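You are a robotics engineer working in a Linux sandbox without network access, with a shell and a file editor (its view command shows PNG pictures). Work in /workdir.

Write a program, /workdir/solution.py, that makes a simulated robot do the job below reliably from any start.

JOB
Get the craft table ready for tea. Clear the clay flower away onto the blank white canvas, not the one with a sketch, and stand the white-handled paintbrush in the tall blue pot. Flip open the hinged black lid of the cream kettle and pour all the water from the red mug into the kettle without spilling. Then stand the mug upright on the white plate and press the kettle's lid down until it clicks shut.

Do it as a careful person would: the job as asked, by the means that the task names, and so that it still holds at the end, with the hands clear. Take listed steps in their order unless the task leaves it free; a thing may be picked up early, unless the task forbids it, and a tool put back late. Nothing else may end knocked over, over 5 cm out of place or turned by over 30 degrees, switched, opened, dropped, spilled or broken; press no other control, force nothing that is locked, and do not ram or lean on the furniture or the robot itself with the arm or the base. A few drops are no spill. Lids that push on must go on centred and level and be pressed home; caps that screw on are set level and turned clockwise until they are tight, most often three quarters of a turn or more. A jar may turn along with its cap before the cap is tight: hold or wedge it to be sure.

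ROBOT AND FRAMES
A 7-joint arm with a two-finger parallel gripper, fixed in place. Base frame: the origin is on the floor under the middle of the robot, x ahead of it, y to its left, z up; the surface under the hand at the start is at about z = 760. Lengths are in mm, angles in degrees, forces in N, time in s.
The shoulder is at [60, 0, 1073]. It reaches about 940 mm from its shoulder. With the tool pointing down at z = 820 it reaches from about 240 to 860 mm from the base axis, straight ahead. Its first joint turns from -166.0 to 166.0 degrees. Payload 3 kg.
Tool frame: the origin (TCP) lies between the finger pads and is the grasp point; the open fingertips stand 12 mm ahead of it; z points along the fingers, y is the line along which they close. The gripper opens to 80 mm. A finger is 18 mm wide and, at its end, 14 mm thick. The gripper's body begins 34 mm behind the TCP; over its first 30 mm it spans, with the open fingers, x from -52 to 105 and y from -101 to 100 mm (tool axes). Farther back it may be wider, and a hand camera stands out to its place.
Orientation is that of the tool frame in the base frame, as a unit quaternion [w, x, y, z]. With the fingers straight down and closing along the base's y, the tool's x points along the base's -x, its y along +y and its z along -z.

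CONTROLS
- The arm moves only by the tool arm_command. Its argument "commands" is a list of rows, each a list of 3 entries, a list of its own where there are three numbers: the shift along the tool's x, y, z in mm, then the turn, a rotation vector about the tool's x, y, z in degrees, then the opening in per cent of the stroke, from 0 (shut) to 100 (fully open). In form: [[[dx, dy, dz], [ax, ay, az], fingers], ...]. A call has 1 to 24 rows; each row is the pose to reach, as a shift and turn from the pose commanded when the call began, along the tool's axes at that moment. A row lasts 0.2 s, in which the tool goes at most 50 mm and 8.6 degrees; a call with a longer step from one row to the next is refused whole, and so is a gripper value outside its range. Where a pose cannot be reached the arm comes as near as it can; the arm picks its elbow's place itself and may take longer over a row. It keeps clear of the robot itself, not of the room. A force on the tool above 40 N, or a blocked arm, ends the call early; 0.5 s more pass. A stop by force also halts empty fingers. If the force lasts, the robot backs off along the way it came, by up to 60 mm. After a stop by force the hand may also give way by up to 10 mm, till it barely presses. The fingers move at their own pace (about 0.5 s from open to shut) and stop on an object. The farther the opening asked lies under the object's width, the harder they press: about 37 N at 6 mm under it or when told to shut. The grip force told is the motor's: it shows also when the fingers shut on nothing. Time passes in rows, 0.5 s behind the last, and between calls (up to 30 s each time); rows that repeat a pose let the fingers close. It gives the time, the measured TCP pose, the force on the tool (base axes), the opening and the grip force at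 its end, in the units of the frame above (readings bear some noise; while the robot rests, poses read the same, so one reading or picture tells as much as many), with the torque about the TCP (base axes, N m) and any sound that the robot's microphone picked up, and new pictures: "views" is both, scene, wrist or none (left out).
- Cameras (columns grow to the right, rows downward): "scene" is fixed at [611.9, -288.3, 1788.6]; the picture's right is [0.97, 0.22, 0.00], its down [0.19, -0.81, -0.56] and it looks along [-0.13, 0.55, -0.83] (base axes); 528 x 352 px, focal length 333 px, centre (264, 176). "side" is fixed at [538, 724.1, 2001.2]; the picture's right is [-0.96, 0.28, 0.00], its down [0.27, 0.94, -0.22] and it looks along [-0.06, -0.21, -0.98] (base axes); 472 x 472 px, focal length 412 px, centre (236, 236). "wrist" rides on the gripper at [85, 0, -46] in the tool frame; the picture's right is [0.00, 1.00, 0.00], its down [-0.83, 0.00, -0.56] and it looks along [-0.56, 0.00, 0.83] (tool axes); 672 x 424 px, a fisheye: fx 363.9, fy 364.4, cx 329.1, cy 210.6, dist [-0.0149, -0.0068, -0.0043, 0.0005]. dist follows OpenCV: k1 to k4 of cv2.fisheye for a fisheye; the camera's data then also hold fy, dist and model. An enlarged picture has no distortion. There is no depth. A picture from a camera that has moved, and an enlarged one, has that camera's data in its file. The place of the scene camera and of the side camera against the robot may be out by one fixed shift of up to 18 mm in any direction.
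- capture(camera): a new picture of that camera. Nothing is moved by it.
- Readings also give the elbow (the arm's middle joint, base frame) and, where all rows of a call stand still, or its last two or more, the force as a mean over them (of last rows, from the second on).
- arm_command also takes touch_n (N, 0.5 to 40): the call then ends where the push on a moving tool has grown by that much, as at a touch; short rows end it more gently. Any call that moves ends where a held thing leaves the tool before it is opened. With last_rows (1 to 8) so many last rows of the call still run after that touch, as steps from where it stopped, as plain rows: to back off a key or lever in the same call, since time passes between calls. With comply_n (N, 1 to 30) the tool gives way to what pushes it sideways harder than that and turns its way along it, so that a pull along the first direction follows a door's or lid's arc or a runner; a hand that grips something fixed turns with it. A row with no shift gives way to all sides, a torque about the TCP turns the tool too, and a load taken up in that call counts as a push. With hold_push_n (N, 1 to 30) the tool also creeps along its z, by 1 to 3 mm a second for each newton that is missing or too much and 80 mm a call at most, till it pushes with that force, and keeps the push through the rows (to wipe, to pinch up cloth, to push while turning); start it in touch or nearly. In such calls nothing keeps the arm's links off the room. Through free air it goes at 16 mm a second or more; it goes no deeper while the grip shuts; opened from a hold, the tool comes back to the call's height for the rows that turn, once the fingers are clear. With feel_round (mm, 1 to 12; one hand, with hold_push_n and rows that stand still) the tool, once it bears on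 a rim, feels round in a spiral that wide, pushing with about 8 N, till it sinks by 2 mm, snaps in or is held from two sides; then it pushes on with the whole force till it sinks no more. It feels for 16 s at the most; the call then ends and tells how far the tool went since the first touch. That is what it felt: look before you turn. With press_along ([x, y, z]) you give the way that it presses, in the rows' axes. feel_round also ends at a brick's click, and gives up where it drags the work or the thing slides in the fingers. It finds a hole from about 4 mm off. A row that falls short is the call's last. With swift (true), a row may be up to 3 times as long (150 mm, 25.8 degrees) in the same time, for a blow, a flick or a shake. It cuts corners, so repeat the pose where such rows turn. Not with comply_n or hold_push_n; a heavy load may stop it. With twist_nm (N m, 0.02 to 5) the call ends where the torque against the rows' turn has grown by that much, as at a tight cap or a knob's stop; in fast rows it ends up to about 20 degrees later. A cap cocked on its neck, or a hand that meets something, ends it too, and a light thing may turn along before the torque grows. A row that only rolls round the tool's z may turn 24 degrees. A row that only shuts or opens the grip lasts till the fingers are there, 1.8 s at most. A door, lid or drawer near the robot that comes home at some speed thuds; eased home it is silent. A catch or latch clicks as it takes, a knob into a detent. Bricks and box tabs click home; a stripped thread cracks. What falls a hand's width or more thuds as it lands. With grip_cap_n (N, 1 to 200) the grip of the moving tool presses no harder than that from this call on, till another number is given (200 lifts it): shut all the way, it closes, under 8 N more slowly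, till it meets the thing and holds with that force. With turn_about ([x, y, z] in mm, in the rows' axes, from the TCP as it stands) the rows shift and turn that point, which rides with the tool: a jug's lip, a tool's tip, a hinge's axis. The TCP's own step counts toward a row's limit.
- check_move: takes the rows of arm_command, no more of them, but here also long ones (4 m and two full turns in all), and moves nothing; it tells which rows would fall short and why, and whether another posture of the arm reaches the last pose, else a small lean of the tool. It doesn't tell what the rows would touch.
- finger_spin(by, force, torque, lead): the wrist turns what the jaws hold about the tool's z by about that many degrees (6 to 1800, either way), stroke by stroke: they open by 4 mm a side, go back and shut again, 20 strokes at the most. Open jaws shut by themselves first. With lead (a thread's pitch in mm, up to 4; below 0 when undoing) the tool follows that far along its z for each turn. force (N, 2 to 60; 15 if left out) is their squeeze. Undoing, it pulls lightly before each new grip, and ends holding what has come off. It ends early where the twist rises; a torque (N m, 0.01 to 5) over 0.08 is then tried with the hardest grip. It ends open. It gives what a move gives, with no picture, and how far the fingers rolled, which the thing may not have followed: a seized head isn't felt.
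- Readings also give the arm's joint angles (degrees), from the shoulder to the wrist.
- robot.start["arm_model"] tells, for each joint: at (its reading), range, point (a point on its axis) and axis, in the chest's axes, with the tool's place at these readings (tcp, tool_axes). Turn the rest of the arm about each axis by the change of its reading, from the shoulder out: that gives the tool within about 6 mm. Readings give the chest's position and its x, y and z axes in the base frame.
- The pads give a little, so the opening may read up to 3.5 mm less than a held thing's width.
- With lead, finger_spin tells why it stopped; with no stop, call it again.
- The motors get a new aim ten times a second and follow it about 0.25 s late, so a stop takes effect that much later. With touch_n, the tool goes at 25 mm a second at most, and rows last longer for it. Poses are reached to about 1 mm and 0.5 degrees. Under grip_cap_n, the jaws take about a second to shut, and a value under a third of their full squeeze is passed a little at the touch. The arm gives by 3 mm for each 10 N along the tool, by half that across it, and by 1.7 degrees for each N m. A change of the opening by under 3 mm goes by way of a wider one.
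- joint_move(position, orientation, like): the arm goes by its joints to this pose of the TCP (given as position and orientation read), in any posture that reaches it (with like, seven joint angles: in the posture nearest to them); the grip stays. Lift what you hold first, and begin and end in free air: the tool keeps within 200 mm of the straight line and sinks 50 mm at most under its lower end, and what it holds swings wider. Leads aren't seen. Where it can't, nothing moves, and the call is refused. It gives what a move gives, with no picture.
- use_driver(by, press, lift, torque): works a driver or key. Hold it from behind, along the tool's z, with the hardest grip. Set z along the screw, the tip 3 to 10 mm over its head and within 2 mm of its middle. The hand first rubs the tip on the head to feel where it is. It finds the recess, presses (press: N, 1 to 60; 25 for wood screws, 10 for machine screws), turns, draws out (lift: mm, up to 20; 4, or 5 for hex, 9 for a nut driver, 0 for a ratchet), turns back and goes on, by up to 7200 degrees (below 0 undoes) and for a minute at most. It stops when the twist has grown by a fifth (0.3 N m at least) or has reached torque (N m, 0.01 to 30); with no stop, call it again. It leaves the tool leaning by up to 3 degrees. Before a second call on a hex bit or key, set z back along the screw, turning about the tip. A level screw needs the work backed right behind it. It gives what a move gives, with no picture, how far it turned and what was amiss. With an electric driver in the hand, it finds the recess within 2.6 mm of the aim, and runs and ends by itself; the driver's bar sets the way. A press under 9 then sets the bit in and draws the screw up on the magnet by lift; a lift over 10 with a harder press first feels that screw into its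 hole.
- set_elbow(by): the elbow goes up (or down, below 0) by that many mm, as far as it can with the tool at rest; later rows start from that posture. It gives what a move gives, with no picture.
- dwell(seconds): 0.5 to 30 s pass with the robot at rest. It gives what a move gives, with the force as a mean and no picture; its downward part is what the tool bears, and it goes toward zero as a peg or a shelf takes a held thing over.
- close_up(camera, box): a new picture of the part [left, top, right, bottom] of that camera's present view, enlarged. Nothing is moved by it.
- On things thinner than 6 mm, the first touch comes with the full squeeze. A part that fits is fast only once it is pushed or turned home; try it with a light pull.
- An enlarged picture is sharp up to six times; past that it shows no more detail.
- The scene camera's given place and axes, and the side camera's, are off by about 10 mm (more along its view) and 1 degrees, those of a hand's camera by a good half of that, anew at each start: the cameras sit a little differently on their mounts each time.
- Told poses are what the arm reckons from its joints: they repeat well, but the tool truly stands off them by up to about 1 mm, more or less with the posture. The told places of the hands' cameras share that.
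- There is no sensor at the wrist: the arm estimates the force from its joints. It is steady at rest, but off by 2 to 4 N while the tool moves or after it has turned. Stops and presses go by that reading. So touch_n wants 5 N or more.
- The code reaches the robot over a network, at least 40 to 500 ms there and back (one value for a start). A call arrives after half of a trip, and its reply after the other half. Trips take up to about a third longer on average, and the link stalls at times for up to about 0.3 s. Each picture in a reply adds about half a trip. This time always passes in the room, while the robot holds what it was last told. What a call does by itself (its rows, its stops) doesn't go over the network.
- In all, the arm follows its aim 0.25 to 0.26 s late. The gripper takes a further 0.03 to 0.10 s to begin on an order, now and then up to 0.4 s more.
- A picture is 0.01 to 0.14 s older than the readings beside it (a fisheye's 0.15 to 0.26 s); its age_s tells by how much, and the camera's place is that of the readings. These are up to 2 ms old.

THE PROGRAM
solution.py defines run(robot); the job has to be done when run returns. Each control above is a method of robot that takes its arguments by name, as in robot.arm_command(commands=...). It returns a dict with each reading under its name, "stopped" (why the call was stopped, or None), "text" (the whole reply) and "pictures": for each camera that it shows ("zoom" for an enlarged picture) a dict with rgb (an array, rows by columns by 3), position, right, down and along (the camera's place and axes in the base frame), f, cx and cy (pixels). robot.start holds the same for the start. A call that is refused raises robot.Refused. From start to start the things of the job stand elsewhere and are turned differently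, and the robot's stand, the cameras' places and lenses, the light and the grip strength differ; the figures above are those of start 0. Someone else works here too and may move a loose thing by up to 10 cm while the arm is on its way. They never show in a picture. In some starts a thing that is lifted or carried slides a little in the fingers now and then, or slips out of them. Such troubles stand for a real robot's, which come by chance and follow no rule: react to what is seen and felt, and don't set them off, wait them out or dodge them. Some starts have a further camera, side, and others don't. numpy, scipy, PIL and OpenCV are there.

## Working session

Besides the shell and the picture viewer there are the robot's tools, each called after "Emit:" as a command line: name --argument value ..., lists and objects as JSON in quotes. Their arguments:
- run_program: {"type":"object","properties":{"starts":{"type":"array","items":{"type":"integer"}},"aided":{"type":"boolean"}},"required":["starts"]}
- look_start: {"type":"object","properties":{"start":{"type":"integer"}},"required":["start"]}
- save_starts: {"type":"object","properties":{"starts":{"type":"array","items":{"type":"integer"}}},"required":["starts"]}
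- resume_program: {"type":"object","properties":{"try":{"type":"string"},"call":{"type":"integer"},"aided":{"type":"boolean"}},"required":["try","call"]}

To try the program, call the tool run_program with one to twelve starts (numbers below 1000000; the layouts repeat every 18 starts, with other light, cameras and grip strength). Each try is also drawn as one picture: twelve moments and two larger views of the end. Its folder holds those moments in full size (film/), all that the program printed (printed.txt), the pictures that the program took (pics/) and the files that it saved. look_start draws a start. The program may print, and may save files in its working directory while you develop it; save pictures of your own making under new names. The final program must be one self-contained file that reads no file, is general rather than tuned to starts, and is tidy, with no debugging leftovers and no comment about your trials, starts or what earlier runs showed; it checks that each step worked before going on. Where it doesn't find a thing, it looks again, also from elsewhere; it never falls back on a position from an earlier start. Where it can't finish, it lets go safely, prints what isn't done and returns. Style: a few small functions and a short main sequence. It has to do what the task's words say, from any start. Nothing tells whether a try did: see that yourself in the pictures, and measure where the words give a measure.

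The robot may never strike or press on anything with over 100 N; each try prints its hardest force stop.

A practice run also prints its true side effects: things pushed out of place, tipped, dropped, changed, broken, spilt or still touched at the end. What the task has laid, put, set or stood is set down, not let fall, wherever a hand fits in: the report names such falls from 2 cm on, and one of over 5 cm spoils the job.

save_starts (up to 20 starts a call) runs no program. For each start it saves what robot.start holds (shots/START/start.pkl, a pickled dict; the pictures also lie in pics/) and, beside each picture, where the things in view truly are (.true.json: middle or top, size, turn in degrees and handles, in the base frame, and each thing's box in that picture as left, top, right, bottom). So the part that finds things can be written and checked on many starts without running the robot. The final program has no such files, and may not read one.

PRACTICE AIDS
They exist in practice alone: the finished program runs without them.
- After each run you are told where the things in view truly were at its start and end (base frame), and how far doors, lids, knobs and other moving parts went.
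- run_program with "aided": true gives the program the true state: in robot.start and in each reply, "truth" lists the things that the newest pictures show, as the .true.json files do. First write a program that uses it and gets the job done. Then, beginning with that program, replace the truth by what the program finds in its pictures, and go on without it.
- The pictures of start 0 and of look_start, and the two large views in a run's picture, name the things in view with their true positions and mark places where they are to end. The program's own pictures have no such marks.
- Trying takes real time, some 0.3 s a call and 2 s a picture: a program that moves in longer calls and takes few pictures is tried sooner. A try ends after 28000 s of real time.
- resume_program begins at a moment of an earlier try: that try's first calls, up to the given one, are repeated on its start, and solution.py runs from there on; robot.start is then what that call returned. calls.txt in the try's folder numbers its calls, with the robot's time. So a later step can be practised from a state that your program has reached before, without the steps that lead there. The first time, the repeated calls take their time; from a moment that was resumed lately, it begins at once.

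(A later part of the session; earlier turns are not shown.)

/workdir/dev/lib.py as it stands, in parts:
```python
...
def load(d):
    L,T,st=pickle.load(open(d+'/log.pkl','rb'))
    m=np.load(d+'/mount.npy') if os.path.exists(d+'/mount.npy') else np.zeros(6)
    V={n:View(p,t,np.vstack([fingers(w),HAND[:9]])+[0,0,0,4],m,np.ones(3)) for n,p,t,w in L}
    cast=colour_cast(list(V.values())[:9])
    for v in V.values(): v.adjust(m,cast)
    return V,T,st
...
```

Emit:
run_program --starts '[162,163,164,165,166,167,168,169,170,171,172,173]'

```text
start 162: the program ran to its end; ended at 603 s after 363 calls; force stops 0; side effects: none; picture: runs/045_start162/film.png
truly, at the start (base frame, mm): clay flower middle [750.0, 281.0, 789.0], turned 180.0 degrees; blank canvas middle [694.0, -23.0, 768.0], turned 2.0 degrees; flat paintbrush middle [616.0, 217.0, 772.0], turned -45.0 degrees; brush pot top [941.0, 11.0, 764.0], turned 115.0 degrees; kettle lid middle [414.0, 349.0, 959.0], turned to -0.0 degrees (shut 0.0, open 82.0); mug middle [304.0, 114.0, 807.0], turned -143.0 degrees; kettle middle [386.0, 350.0, 858.0], turned 180.0 degrees; side plate middle [398.0, 770.0, 770.0], turned -22.0 degrees
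truly, at the end (base frame, mm): clay flower middle [672.0, -26.0, 794.0], turned 165.0 degrees; blank canvas middle [694.0, -23.0, 768.0], turned 2.0 degrees; flat paintbrush middle [948.0, -9.0, 845.0], turned -72.0 degrees; brush pot top [941.0, 11.0, 764.0], turned 115.0 degrees; kettle lid middle [416.0, 349.0, 959.0], turned to -0.0 degrees (shut 0.0, open 82.0); mug middle [386.0, 782.0, 814.0], turned 148.0 degrees; kettle middle [388.0, 349.0, 858.0], turned -178.0 degrees; side plate middle [398.0, 770.0, 770.0], turned -22.0 degrees
truly, parts that move: kettle lid turns from 0 (shut) to 82 (open) degrees: -0 at the start, -0 to 82 on the way, -0 at the end; kettle switch turns from 0 (shut) to 14 (open) degrees: -0 at the start, -0 to -0 on the way, 0 at the end; silver bottle flip lid turns from 0 (shut) to 150 (open) degrees: -0 at the start, -0 to -0 on the way, -0 at the end; ivory bottle flip lid turns from 0 (shut) to 150 (open) degrees: -0 at the start, -0 to -0 on the way, -0 at the end; dryer switch turns from -10 (shut) to 10 (open) degrees: -10 at the start, -10 to -10 on the way, -10 at the end; dryer heat dial turns from -50 (shut) to 50 (open) degrees: -50 at the start, -50 to -50 on the way, -50 at the end; stone taupe bottle flip lid turns from 0 (shut) to 150 (open) degrees: -0 at the start, -0 to -0 on the way, -0 at the end; slate grey bottle flip lid turns from 0 (shut) to 150 (open) degrees: 0 at the start, 0 to 0 on the way, 0 at the end

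start 163: the program ran to its end; ended at 684 s after 386 calls; force stops 0; side effects: none; picture: runs/045_start163/film.png
truly, at the start (base frame, mm): clay flower middle [700.0, 381.0, 789.0], turned 180.0 degrees; blank canvas middle [694.0, 51.0, 768.0], turned -91.0 degrees; flat paintbrush middle [588.0, 343.0, 772.0], turned -101.0 degrees; brush pot top [903.0, 101.0, 764.0], turned -7.0 degrees; kettle lid middle [364.0, 449.0, 959.0], turned to -0.0 degrees (shut 0.0, open 82.0); mug middle [343.0, 248.0, 807.0], turned -64.0 degrees; kettle middle [336.0, 450.0, 858.0], turned 180.0 degrees; side plate middle [400.0, 754.0, 770.0], turned 47.0 degrees
truly, at the end (base frame, mm): clay flower middle [673.0, 46.0, 794.0], turned 165.0 degrees; blank canvas middle [694.0, 51.0, 768.0], turned -91.0 degrees; flat paintbrush middle [921.0, 89.0, 844.0], turned -33.0 degrees; brush pot top [903.0, 101.0, 764.0], turned -7.0 degrees; kettle lid middle [366.0, 450.0, 959.0], turned to -0.0 degrees (shut 0.0, open 82.0); mug middle [387.0, 745.0, 814.0], turned -152.0 degrees; kettle middle [338.0, 449.0, 858.0], turned -179.0 degrees; side plate middle [400.0, 754.0, 770.0], turned 47.0 degrees
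truly, parts that move: kettle lid turns from 0 (shut) to 82 (open) degrees: -0 at the start, -0 to 82 on the way, -0 at the end; kettle switch turns from 0 (shut) to 14 (open) degrees: -0 at the start, -0 to -0 on the way, 0 at the end; silver bottle flip lid turns from 0 (shut) to 150 (open) degrees: -0 at the start, -0 to -0 on the way, -0 at the end; dryer switch turns from -10 (shut) to 10 (open) degrees: -10 at the start, -10 to -10 on the way, -10 at the end; dryer heat dial turns from -50 (shut) to 50 (open) degrees: -50 at the start, -50 to -50 on the way, -50 at the end; ivory bottle flip lid turns from 0 (shut) to 150 (open) degrees: -0 at the start, -0 to -0 on the way, -0 at the end; stone taupe bottle flip lid turns from 0 (shut) to 150 (open) degrees: -0 at the start, -0 to -0 on the way, -0 at the end; right table drawer slides from 0 (shut) to 330 (open) mm: 0 at the start, 0 to 0 on the way, 0 at the end
Setback while trying to stand the mug on the white plate: what is held has shifted in the fingers

start 164: the program ran to its end; ended at 674 s after 388 calls; force stops 0; side effects: none; picture: runs/045_start164/film.png
truly, at the start (base frame, mm): clay flower middle [750.0, 381.0, 789.0], turned 180.0 degrees; blank canvas middle [725.0, 30.0, 768.0], turned -102.0 degrees; flat paintbrush middle [611.0, 362.0, 772.0], turned 51.0 degrees; brush pot top [890.0, 74.0, 764.0], turned 48.0 degrees; kettle lid middle [393.0, 418.0, 959.0], turned to -0.0 degrees (shut 0.0, open 82.0); mug middle [480.0, 183.0, 807.0], turned -106.0 degrees; kettle middle [393.0, 446.0, 858.0], turned 93.0 degrees; side plate middle [474.0, 725.0, 770.0], turned -63.0 degrees
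truly, at the end (base frame, mm): clay flower middle [701.0, 25.0, 794.0], turned 167.0 degrees; blank canvas middle [725.0, 30.0, 768.0], turned -102.0 degrees; flat paintbrush middle [903.0, 57.0, 845.0], turned -49.0 degrees; brush pot top [890.0, 74.0, 764.0], turned 48.0 degrees; kettle lid middle [393.0, 416.0, 959.0], turned to -0.0 degrees (shut 0.0, open 82.0); mug middle [474.0, 712.0, 814.0], turned -76.0 degrees; kettle middle [393.0, 444.0, 858.0], turned 91.0 degrees; side plate middle [474.0, 725.0, 770.0], turned -63.0 degrees
truly, parts that move: kettle lid turns from 0 (shut) to 82 (open) degrees: -0 at the start, -0 to 81.8 on the way, -0 at the end; kettle switch turns from 0 (shut) to 14 (open) degrees: -0 at the start, -0 to -0 on the way, 0 at the end; dryer switch turns from -10 (shut) to 10 (open) degrees: -10 at the start, -10 to -10 on the way, -10 at the end; silver bottle flip lid turns from 0 (shut) to 150 (open) degrees: -0 at the start, -0 to -0 on the way, -0 at the end; dryer heat dial turns from -50 (shut) to 50 (open) degrees: -50 at the start, -50 to -50 on the way, -50 at the end; ivory bottle flip lid turns from 0 (shut) to 150 (open) degrees: -0 at the start, -0 to -0 on the way, -0 at the end; stone taupe bottle flip lid turns from 0 (shut) to 150 (open) degrees: -0 at the start, -0 to -0 on the way, -0 at the end; raw sienna bottle flip lid turns from 0 (shut) to 150 (open) degrees: 0 at the start, 0 to 0 on the way, 0 at the end
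Setback while trying to stand the mug on the white plate: what is held has shifted in the fingers

start 165: the program ran to its end; ended at 1002 s after 491 calls; force stops 0; side effects: none; picture: runs/045_start165/film.png
truly, at the start (base frame, mm): clay flower middle [699.0, 381.0, 789.0], turned -180.0 degrees; blank canvas middle [613.0, 62.0, 768.0], turned -87.0 degrees; flat paintbrush middle [607.0, 307.0, 772.0], turned 95.0 degrees; brush pot top [901.0, 86.0, 764.0], turned 74.0 degrees; kettle lid middle [423.0, 409.0, 959.0], turned to -0.0 degrees (shut 0.0, open 82.0); mug middle [343.0, 59.0, 807.0], turned -113.0 degrees; kettle middle [403.0, 390.0, 858.0], turned -136.0 degrees; side plate middle [424.0, 736.0, 770.0], turned -151.0 degrees
truly, at the end (base frame, mm): clay flower middle [595.0, 61.0, 794.0], turned 0.0 degrees; blank canvas middle [613.0, 62.0, 768.0], turned -86.0 degrees; flat paintbrush middle [914.0, 69.0, 845.0], turned -47.0 degrees; brush pot top [901.0, 86.0, 764.0], turned 74.0 degrees; kettle lid middle [424.0, 410.0, 959.0], turned to -0.0 degrees (shut 0.0, open 82.0); mug middle [408.0, 735.0, 814.0], turned 179.0 degrees; kettle middle [404.0, 390.0, 858.0], turned -134.0 degrees; side plate middle [424.0, 736.0, 770.0], turned -151.0 degrees
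truly, parts that move: kettle lid turns from 0 (shut) to 82 (open) degrees: -0 at the start, -0 to 81.9 on the way, -0 at the end; kettle switch turns from 0 (shut) to 14 (open) degrees: -0 at the start, -0 to -0 on the way, 0 at the end; silver bottle flip lid turns from 0 (shut) to 150 (open) degrees: -0 at the start, -0 to -0 on the way, -0 at the end; dryer switch turns from -10 (shut) to 10 (open) degrees: -10 at the start, -10 to -10 on the way, -10 at the end; dryer heat dial turns from -50 (shut) to 50 (open) degrees: -50 at the start, -50 to -50 on the way, -50 at the end; ivory bottle flip lid turns from 0 (shut) to 150 (open) degrees: -0 at the start, -0 to -0 on the way, -0 at the end; stone taupe bottle flip lid turns from 0 (shut) to 150 (open) degrees: -0 at the start, -0 to -0 on the way, -0 at the end; slate grey bottle flip lid turns from 0 (shut) to 150 (open) degrees: 0 at the start, 0 to 0 on the way, 0 at the end
Setback while trying to lay the clay flower on the blank canvas: stopped in row 5: the held thing left the tool; the commanded pose is now the measured one
Setback while trying to stand the white-handled paintbrush in the blue pot: stopped in row 15: the held thing left the tool; the commanded pose is now the measured one

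start 166: the program ran to its end; ended at 689 s after 381 calls; force stops 0; side effects: none; picture: runs/045_start166/film.png
truly, at the start (base frame, mm): clay flower middle [700.0, 331.0, 789.0], turned 180.0 degrees; blank canvas middle [676.0, -15.0, 768.0], turned 166.0 degrees; flat paintbrush middle [532.0, 286.0, 772.0], turned -96.0 degrees; brush pot top [958.0, 5.0, 764.0], turned 98.0 degrees; kettle lid middle [329.0, 359.0, 959.0], turned to -0.0 degrees (shut 0.0, open 82.0); mug middle [359.0, 107.0, 807.0], turned -161.0 degrees; kettle middle [337.0, 332.0, 858.0], turned -71.0 degrees; side plate middle [407.0, 656.0, 770.0], turned -165.0 degrees
truly, at the end (base frame, mm): clay flower middle [655.0, -19.0, 794.0], turned -135.0 degrees; blank canvas middle [676.0, -15.0, 768.0], turned 166.0 degrees; flat paintbrush middle [939.0, 22.0, 852.0], turned 141.0 degrees; brush pot top [958.0, 5.0, 764.0], turned 98.0 degrees; kettle lid middle [329.0, 360.0, 959.0], turned to -0.0 degrees (shut 0.0, open 82.0); mug middle [391.0, 662.0, 814.0], turned 179.0 degrees; kettle middle [337.0, 334.0, 858.0], turned -72.0 degrees; side plate middle [407.0, 656.0, 770.0], turned -165.0 degrees
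truly, parts that move: kettle lid turns from 0 (shut) to 82 (open) degrees: -0 at the start, -0 to 82 on the way, -0 at the end; silver bottle flip lid turns from 0 (shut) to 150 (open) degrees: -0 at the start, -0 to -0 on the way, -0 at the end; dryer switch turns from -10 (shut) to 10 (open) degrees: -10 at the start, -10 to -10 on the way, -10 at the end; ivory bottle flip lid turns from 0 (shut) to 150 (open) degrees: -0 at the start, -0 to -0 on the way, -0 at the end; dryer heat dial turns from -50 (shut) to 50 (open) degrees: -50 at the start, -50 to -50 on the way, -50 at the end; stone taupe bottle flip lid turns from 0 (shut) to 150 (open) degrees: -0 at the start, -0 to -0 on the way, -0 at the end; kettle switch turns from 0 (shut) to 14 (open) degrees: -0 at the start, -0 to -0 on the way, 0 at the end

start 167: the program ran to its end; ended at 669 s after 366 calls; force stops 0; side effects: none; picture: runs/045_start167/film.png
truly, at the start (base frame, mm): clay flower middle [699.0, 331.0, 789.0], turned -180.0 degrees; blank canvas middle [683.0, -5.0, 768.0], turned 6.0 degrees; flat paintbrush middle [555.0, 203.0, 772.0], turned 62.0 degrees; brush pot top [967.0, 34.0, 764.0], turned 115.0 degrees; kettle lid middle [343.0, 424.0, 959.0], turned to -0.0 degrees (shut 0.0, open 82.0); mug middle [379.0, 83.0, 807.0], turned -173.0 degrees; kettle middle [315.0, 418.0, 858.0], turned -168.0 degrees; side plate middle [320.0, 779.0, 770.0], turned -46.0 degrees
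truly, at the end (base frame, mm): clay flower middle [660.0, -9.0, 794.0], turned -151.0 degrees; blank canvas middle [683.0, -5.0, 768.0], turned 6.0 degrees; flat paintbrush middle [976.0, 15.0, 845.0], turned -61.0 degrees; brush pot top [967.0, 34.0, 764.0], turned 115.0 degrees; kettle lid middle [346.0, 423.0, 959.0], turned to -0.0 degrees (shut 0.0, open 82.0); mug middle [311.0, 792.0, 814.0], turned 134.0 degrees; kettle middle [318.0, 417.0, 858.0], turned -167.0 degrees; side plate middle [320.0, 779.0, 770.0], turned -46.0 degrees
truly, parts that move: kettle lid turns from 0 (shut) to 82 (open) degrees: -0 at the start, -0 to 82 on the way, -0 at the end; kettle switch turns from 0 (shut) to 14 (open) degrees: -0 at the start, -0 to -0 on the way, 0 at the end; silver bottle flip lid turns from 0 (shut) to 150 (open) degrees: -0 at the start, -0 to -0 on the way, -0 at the end; dryer switch turns from -10 (shut) to 10 (open) degrees: -10 at the start, -10 to -10 on the way, -10 at the end; ivory bottle flip lid turns from 0 (shut) to 150 (open) degrees: -0 at the start, -0 to -0 on the way, -0 at the end; dryer heat dial turns from -50 (shut) to 50 (open) degrees: -50 at the start, -50 to -50 on the way, -50 at the end; stone taupe bottle flip lid turns from 0 (shut) to 150 (open) degrees: -0 at the start, -0 to -0 on the way, -0 at the end; right table drawer slides from 0 (shut) to 330 (open) mm: 0 at the start, 0 to 0 on the way, 0 at the end

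start 168: the program ran to its end; ended at 812 s after 421 calls; force stops 0; side effects: none; picture: runs/045_start168/film.png
truly, at the start (base frame, mm): clay flower middle [700.0, 381.0, 789.0], turned 180.0 degrees; blank canvas middle [670.0, 34.0, 768.0], turned 73.0 degrees; flat paintbrush middle [583.0, 305.0, 772.0], turned -1.0 degrees; brush pot top [924.0, 96.0, 764.0], turned 149.0 degrees; kettle lid middle [364.0, 449.0, 959.0], turned to -0.0 degrees (shut 0.0, open 82.0); mug middle [329.0, 66.0, 807.0], turned 172.0 degrees; kettle middle [336.0, 450.0, 858.0], turned 180.0 degrees; side plate middle [316.0, 755.0, 770.0], turned 14.0 degrees
truly, at the end (base frame, mm): clay flower middle [647.0, 27.0, 794.0], turned -150.0 degrees; blank canvas middle [670.0, 34.0, 768.0], turned 73.0 degrees; flat paintbrush middle [943.0, 86.0, 845.0], turned -30.0 degrees; brush pot top [924.0, 96.0, 764.0], turned 149.0 degrees; kettle lid middle [365.0, 449.0, 959.0], turned to -0.0 degrees (shut 0.0, open 82.0); mug middle [315.0, 771.0, 814.0], turned 101.0 degrees; kettle middle [337.0, 450.0, 858.0], turned 179.0 degrees; side plate middle [316.0, 755.0, 770.0], turned 14.0 degrees
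truly, parts that move: kettle lid turns from 0 (shut) to 82 (open) degrees: -0 at the start, -0 to 81.8 on the way, -0 at the end; kettle switch turns from 0 (shut) to 14 (open) degrees: -0 at the start, -0 to -0 on the way, 0 at the end; silver bottle flip lid turns from 0 (shut) to 150 (open) degrees: -0 at the start, -0 to -0 on the way, -0 at the end; dryer switch turns from -10 (shut) to 10 (open) degrees: -10 at the start, -10 to -10 on the way, -10 at the end; dryer heat dial turns from -50 (shut) to 50 (open) degrees: -50 at the start, -50 to -50 on the way, -50 at the end; ivory bottle flip lid turns from 0 (shut) to 150 (open) degrees: -0 at the start, -0 to -0 on the way, -0 at the end; stone taupe bottle flip lid turns from 0 (shut) to 150 (open) degrees: -0 at the start, -0 to -0 on the way, -0 at the end; slate grey bottle flip lid turns from 0 (shut) to 150 (open) degrees: 0 at the start, 0 to 0 on the way, 0 at the end

start 169: the program ran to its end; ended at 651 s after 366 calls; force stops 0; side effects: none; picture: runs/045_start169/film.png
truly, at the start (base frame, mm): clay flower middle [699.0, 231.0, 789.0], turned 180.0 degrees; blank canvas middle [671.0, -108.0, 768.0], turned -146.0 degrees; flat paintbrush middle [543.0, 259.0, 772.0], turned -72.0 degrees; brush pot top [945.0, -92.0, 764.0], turned -125.0 degrees; kettle lid middle [281.0, 306.0, 959.0], turned to -0.0 degrees (shut 0.0, open 82.0); mug middle [454.0, 79.0, 807.0], turned 152.0 degrees; kettle middle [308.0, 308.0, 858.0], turned 5.0 degrees; side plate middle [430.0, 612.0, 770.0], turned -108.0 degrees
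truly, at the end (base frame, mm): clay flower middle [648.0, -109.0, 794.0], turned -165.0 degrees; blank canvas middle [671.0, -108.0, 768.0], turned -146.0 degrees; flat paintbrush middle [957.0, -110.0, 845.0], turned -49.0 degrees; brush pot top [945.0, -92.0, 764.0], turned -125.0 degrees; kettle lid middle [279.0, 306.0, 959.0], turned to -0.0 degrees (shut 0.0, open 82.0); mug middle [415.0, 618.0, 814.0], turned 162.0 degrees; kettle middle [307.0, 307.0, 858.0], turned 3.0 degrees; side plate middle [430.0, 612.0, 770.0], turned -108.0 degrees
truly, parts that move: kettle lid turns from 0 (shut) to 82 (open) degrees: -0 at the start, -0 to 81.8 on the way, -0 at the end; silver bottle flip lid turns from 0 (shut) to 150 (open) degrees: -0 at the start, -0 to -0 on the way, -0 at the end; ivory bottle flip lid turns from 0 (shut) to 150 (open) degrees: -0 at the start, -0 to -0 on the way, -0 at the end; stone taupe bottle flip lid turns from 0 (shut) to 150 (open) degrees: -0 at the start, -0 to -0 on the way, -0 at the end; dryer switch turns from -10 (shut) to 10 (open) degrees: -10 at the start, -10 to -10 on the way, -10 at the end; dryer heat dial turns from -50 (shut) to 50 (open) degrees: -50 at the start, -50 to -50 on the way, -50 at the end; kettle switch turns from 0 (shut) to 14 (open) degrees: -0 at the start, -0 to -0 on the way, 0 at the end; slate grey bottle flip lid turns from 0 (shut) to 150 (open) degrees: 0 at the start, 0 to 0 on the way, 0 at the end

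start 170: the program ran to its end; ended at 725 s after 379 calls; force stops 0; side effects: none; picture: runs/045_start170/film.png
truly, at the start (base frame, mm): clay flower middle [750.0, 281.0, 789.0], turned 180.0 degrees; blank canvas middle [724.0, -56.0, 768.0], turned 110.0 degrees; flat paintbrush middle [612.0, 431.0, 772.0], turned 58.0 degrees; brush pot top [938.0, 25.0, 764.0], turned 83.0 degrees; kettle lid middle [406.0, 386.0, 959.0], turned to -0.0 degrees (shut 0.0, open 82.0); mug middle [308.0, 155.0, 807.0], turned -66.0 degrees; kettle middle [396.0, 412.0, 858.0], turned 112.0 degrees; side plate middle [472.0, 786.0, 770.0], turned -169.0 degrees
truly, at the end (base frame, mm): clay flower middle [701.0, -62.0, 794.0], turned 165.0 degrees; blank canvas middle [724.0, -58.0, 768.0], turned 110.0 degrees; flat paintbrush middle [952.0, 9.0, 845.0], turned -39.0 degrees; brush pot top [938.0, 25.0, 764.0], turned 83.0 degrees; kettle lid middle [408.0, 384.0, 959.0], turned to -0.0 degrees (shut 0.0, open 82.0); mug middle [465.0, 783.0, 814.0], turned -170.0 degrees; kettle middle [399.0, 411.0, 858.0], turned 109.0 degrees; side plate middle [472.0, 786.0, 770.0], turned -169.0 degrees
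truly, parts that move: kettle lid turns from 0 (shut) to 82 (open) degrees: -0 at the start, -0 to 82 on the way, -0 at the end; kettle switch turns from 0 (shut) to 14 (open) degrees: -0 at the start, -0 to -0 on the way, 0 at the end; silver bottle flip lid turns from 0 (shut) to 150 (open) degrees: -0 at the start, -0 to -0 on the way, -0 at the end; ivory bottle flip lid turns from 0 (shut) to 150 (open) degrees: -0 at the start, -0 to -0 on the way, -0 at the end; dryer switch turns from -10 (shut) to 10 (open) degrees: -10 at the start, -10 to -10 on the way, -10 at the end; dryer heat dial turns from -50 (shut) to 50 (open) degrees: -50 at the start, -50 to -50 on the way, -50 at the end; stone taupe bottle flip lid turns from 0 (shut) to 150 (open) degrees: -0 at the start, -0 to -0 on the way, -0 at the end; right table drawer slides from 0 (shut) to 330 (open) mm: 0 at the start, 0 to 0 on the way, 0 at the end

start 171: the program ran to its end; ended at 664 s after 380 calls; force stops 0; side effects: none; picture: runs/045_start171/film.png
truly, at the start (base frame, mm): clay flower middle [750.0, 331.0, 789.0], turned 180.0 degrees; blank canvas middle [710.0, 1.0, 768.0], turned 147.0 degrees; flat paintbrush middle [617.0, 247.0, 772.0], turned 133.0 degrees; brush pot top [948.0, 11.0, 764.0], turned -6.0 degrees; kettle lid middle [378.0, 370.0, 959.0], turned to -0.0 degrees (shut 0.0, open 82.0); mug middle [504.0, 95.0, 807.0], turned -79.0 degrees; kettle middle [374.0, 398.0, 858.0], turned 99.0 degrees; side plate middle [412.0, 729.0, 770.0], turned 73.0 degrees
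truly, at the end (base frame, mm): clay flower middle [688.0, 0.0, 794.0], turned 163.0 degrees; blank canvas middle [710.0, 1.0, 768.0], turned 147.0 degrees; flat paintbrush middle [966.0, -1.0, 845.0], turned -38.0 degrees; brush pot top [948.0, 11.0, 764.0], turned -6.0 degrees; kettle lid middle [379.0, 369.0, 959.0], turned to -0.0 degrees (shut 0.0, open 82.0); mug middle [409.0, 711.0, 814.0], turned -90.0 degrees; kettle middle [375.0, 396.0, 858.0], turned 98.0 degrees; side plate middle [412.0, 729.0, 770.0], turned 73.0 degrees
truly, parts that move: kettle lid turns from 0 (shut) to 82 (open) degrees: -0 at the start, -0 to 82 on the way, -0 at the end; kettle switch turns from 0 (shut) to 14 (open) degrees: -0 at the start, -0 to -0 on the way, 0 at the end; silver bottle flip lid turns from 0 (shut) to 150 (open) degrees: -0 at the start, -0 to -0 on the way, -0 at the end; dryer switch turns from -10 (shut) to 10 (open) degrees: -10 at the start, -10 to -10 on the way, -10 at the end; dryer heat dial turns from -50 (shut) to 50 (open) degrees: -50 at the start, -50 to -50 on the way, -50 at the end; ivory bottle flip lid turns from 0 (shut) to 150 (open) degrees: -0 at the start, -0 to -0 on the way, -0 at the end; stone taupe bottle flip lid turns from 0 (shut) to 150 (open) degrees: -0 at the start, -0 to -0 on the way, -0 at the end; slate grey bottle flip lid turns from 0 (shut) to 150 (open) degrees: 0 at the start, 0 to 0 on the way, 0 at the end

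start 172: the program ran to its end; ended at 888 s after 432 calls; force stops 0; side effects: none; picture: runs/045_start172/film.png
truly, at the start (base frame, mm): clay flower middle [699.0, 231.0, 789.0], turned -180.0 degrees; blank canvas middle [704.0, -94.0, 768.0], turned 7.0 degrees; flat paintbrush middle [569.0, 147.0, 772.0], turned 142.0 degrees; brush pot top [966.0, -21.0, 764.0], turned -172.0 degrees; kettle lid middle [317.0, 185.0, 959.0], turned to -0.0 degrees (shut 0.0, open 82.0); mug middle [462.0, -25.0, 807.0], turned 33.0 degrees; kettle middle [295.0, 203.0, 858.0], turned 141.0 degrees; side plate middle [305.0, 569.0, 770.0], turned 171.0 degrees; dryer switch middle [864.0, -209.0, 993.0], turned to -10.0 degrees (shut -10.0, open 10.0); red paint dish middle [450.0, -180.0, 773.0], turned 180.0 degrees; blue paint dish middle [450.0, -265.0, 773.0], turned 180.0 degrees
truly, at the end (base frame, mm): clay flower middle [682.0, -99.0, 794.0], turned 166.0 degrees; blank canvas middle [704.0, -94.0, 768.0], turned 7.0 degrees; flat paintbrush middle [981.0, -36.0, 845.0], turned -34.0 degrees; brush pot top [966.0, -21.0, 764.0], turned -172.0 degrees; kettle lid middle [320.0, 184.0, 959.0], turned to -0.0 degrees (shut 0.0, open 82.0); mug middle [319.0, 574.0, 814.0], turned -3.0 degrees; kettle middle [298.0, 201.0, 858.0], turned 144.0 degrees; side plate middle [305.0, 569.0, 770.0], turned 171.0 degrees
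truly, parts that move: kettle lid turns from 0 (shut) to 82 (open) degrees: -0 at the start, -0 to 82 on the way, -0 at the end; dryer switch turns from -10 (shut) to 10 (open) degrees: -10 at the start, -10 to -10 on the way, -10 at the end; kettle switch turns from 0 (shut) to 14 (open) degrees: -0 at the start, -0 to -0 on the way, 0 at the end; silver bottle flip lid turns from 0 (shut) to 150 (open) degrees: -0 at the start, -0 to -0 on the way, -0 at the end; ivory bottle flip lid turns from 0 (shut) to 150 (open) degrees: -0 at the start, -0 to -0 on the way, -0 at the end; stone taupe bottle flip lid turns from 0 (shut) to 150 (open) degrees: -0 at the start, -0 to -0 on the way, -0 at the end; dryer heat dial turns from -50 (shut) to 50 (open) degrees: -50 at the start, -50 to -50 on the way, -50 at the end; slate grey bottle flip lid turns from 0 (shut) to 150 (open) degrees: 0 at the start, 0 to 0 on the way, 0 at the end
Setback while trying to lay the clay flower on the blank canvas: stopped in row 5: the held thing left the tool; the commanded pose is now the measured one

start 173: the program ran to its end; ended at 722 s after 403 calls; force stops 0; side effects: none; picture: runs/045_start173/film.png
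truly, at the start (base frame, mm): clay flower middle [749.0, 481.0, 789.0], turned -180.0 degrees; blank canvas middle [745.0, 171.0, 768.0], turned 9.0 degrees; flat paintbrush middle [588.0, 393.0, 772.0], turned 76.0 degrees; brush pot top [938.0, 165.0, 764.0], turned 116.0 degrees; kettle lid middle [330.0, 562.0, 959.0], turned to -0.0 degrees (shut 0.0, open 82.0); mug middle [293.0, 241.0, 807.0], turned -83.0 degrees; kettle middle [358.0, 560.0, 858.0], turned -4.0 degrees; side plate middle [432.0, 807.0, 770.0], turned -34.0 degrees
truly, at the end (base frame, mm): clay flower middle [746.0, 167.0, 794.0], turned -77.0 degrees; blank canvas middle [745.0, 171.0, 768.0], turned 9.0 degrees; flat paintbrush middle [953.0, 150.0, 845.0], turned -31.0 degrees; brush pot top [938.0, 165.0, 764.0], turned 116.0 degrees; kettle lid middle [329.0, 563.0, 959.0], turned to -0.0 degrees (shut 0.0, open 82.0); mug middle [395.0, 814.0, 814.0], turned 149.0 degrees; kettle middle [357.0, 561.0, 858.0], turned -3.0 degrees; side plate middle [432.0, 807.0, 770.0], turned -34.0 degrees
truly, parts that move: kettle lid turns from 0 (shut) to 82 (open) degrees: -0 at the start, -0 to 82 on the way, -0 at the end; kettle switch turns from 0 (shut) to 14 (open) degrees: -0 at the start, -0 to -0 on the way, 0 at the end; dryer switch turns from -10 (shut) to 10 (open) degrees: -10 at the start, -10 to -10 on the way, -10 at the end; dryer heat dial turns from -50 (shut) to 50 (open) degrees: -50 at the start, -50 to -50 on the way, -50 at the end; silver bottle flip lid turns from 0 (shut) to 150 (open) degrees: -0 at the start, -0 to -0 on the way, -0 at the end; ivory bottle flip lid turns from 0 (shut) to 150 (open) degrees: -0 at the start, -0 to -0 on the way, -0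 at the end; stone taupe bottle flip lid turns from 0 (shut) to 150 (open) degrees: -0 at the start, -0 to -0 on the way, -0 at the end; slate grey bottle flip lid turns from 0 (shut) to 150 (open) degrees: 0 at the start, 0 to 0 on the way, 0 at the end
```

```bash
cd /workdir; export OMP_NUM_THREADS=1; cat dev/redpics.py; cat runs/045_start173/pics/$(ls runs/045_start173/pics | grep json | tail -1) | head -c 700
```

```text
import cv2,glob,numpy as np,sys
rows=[]
for r in sys.argv[1:]:
    ims=[]
    for f in sorted(glob.glob(f'runs/{r}/pics/*_wrist.png')):
        im=cv2.imread(f); red=((im[...,2]>1.9*im[...,1].astype(int)+10)).mean()
        if red>0.11: ims.append(cv2.putText(cv2.resize(im,(224,141)),r[-3:]+':'+f[-13:-10],(4,16),0,.55,(0,255,255),2))
    ims=(ims+[np.zeros((141,224,3),np.uint8)]*7)[:-(-len(ims)//7)*7]
    rows+=[np.hstack(ims[i:i+7]) for i in range(0,len(ims),7)]
cv2.imwrite('v/a.png',np.vstack(rows))
{"position": [303.2, 433.3, 1294.1], "right": [-0.865, 0.5018, 0.003], "down": [0.4584, 0.7875, 0.4119], "along": [0.2043, 0.3577, -0.9112], "f": 363.9, "cx": 329.1, "cy": 210.6, "fy": 364.4, "dist": [-0.0149, -0.0068, -0.0043, 0.0005], "model": "fisheye", "age_s": 0.224}
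```

View /workdir/runs/045_start165/film.png

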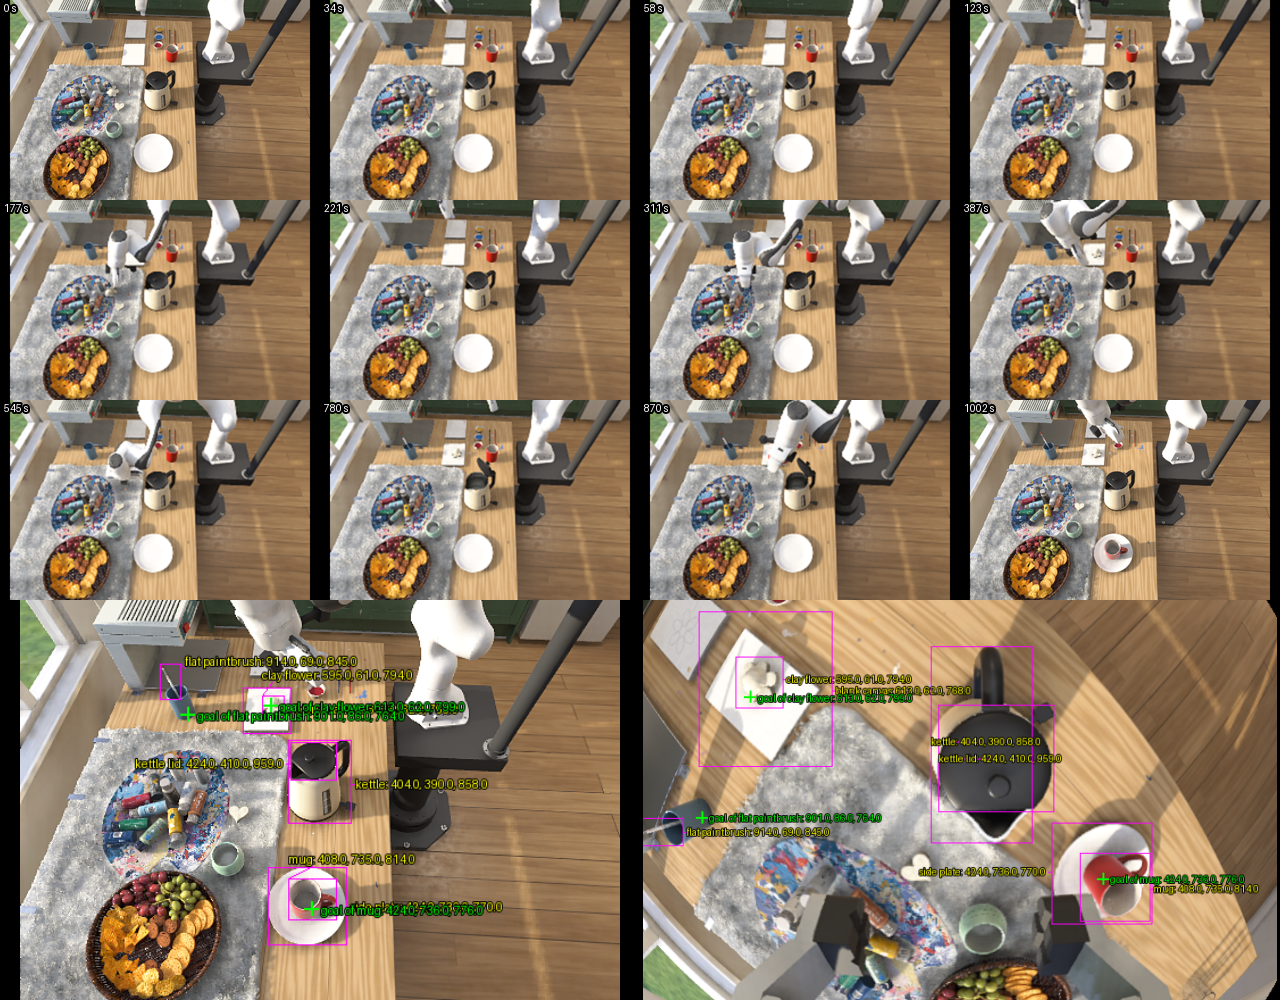

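```bash
cd /workdir; export OMP_NUM_THREADS=1; cat > dev/pourpics.py <<'E'
import cv2,glob,json,numpy as np,sys
T=[]
for r in sys.argv[1:]:
    F=sorted(glob.glob(f'{r}/pics/*_wrist.png')); J=[json.load(open(f[:-3]+'json')) for f in F]
    tz=np.array([-.56*np.array(j['down'])+.83*np.array(j['along']) for j in J]); tx=np.array([-.83*np.array(j['down'])-.56*np.array(j['along']) for j in J])
    k=int(np.argmin(tx[:,2])) if tx[:,2].min()<-.9 else None
    red=[((lambda im:(im[...,2]>1.9*im[...,1].astype(int)+10).mean())(cv2.imread(f))) for f in F]
    k=max((i for i in range(len(F)) if red[i]>.08),key=lambda i:tz[i,2])
    lean=lambda i:np.degrees(np.arctan2(tx[i,2],-tz[i,2]))
    print(r,'tool turned by %.0f'%(lean(k)-lean(k-1)))
    for i in (k-1,k,k+1): T.append(cv2.putText(cv2.resize(cv2.imread(F[i]),(270,170)),r[-3:]+':'+F[i][-13:-10],(4,16),0,.55,(0,255,255),2))
T+=[T[0]*0]*(-len(T)%6)
cv2.imwrite('v/a.png',np.vstack([np.hstack(T[i:i+6]) for i in range(0,len(T),6)]))
E
python dev/pourpics.py runs/045_start*
```

```text
runs/045_start162 tool turned by 114
runs/045_start163 tool turned by 114
runs/045_start164 tool turned by 114
runs/045_start165 tool turned by 114
runs/045_start166 tool turned by 114
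runs/045_start167 tool turned by 114
runs/045_start168 tool turned by 114
runs/045_start169 tool turned by 114
runs/045_start170 tool turned by 114
runs/045_start171 tool turned by 114
runs/045_start172 tool turned by 114
runs/045_start173 tool turned by 114
```

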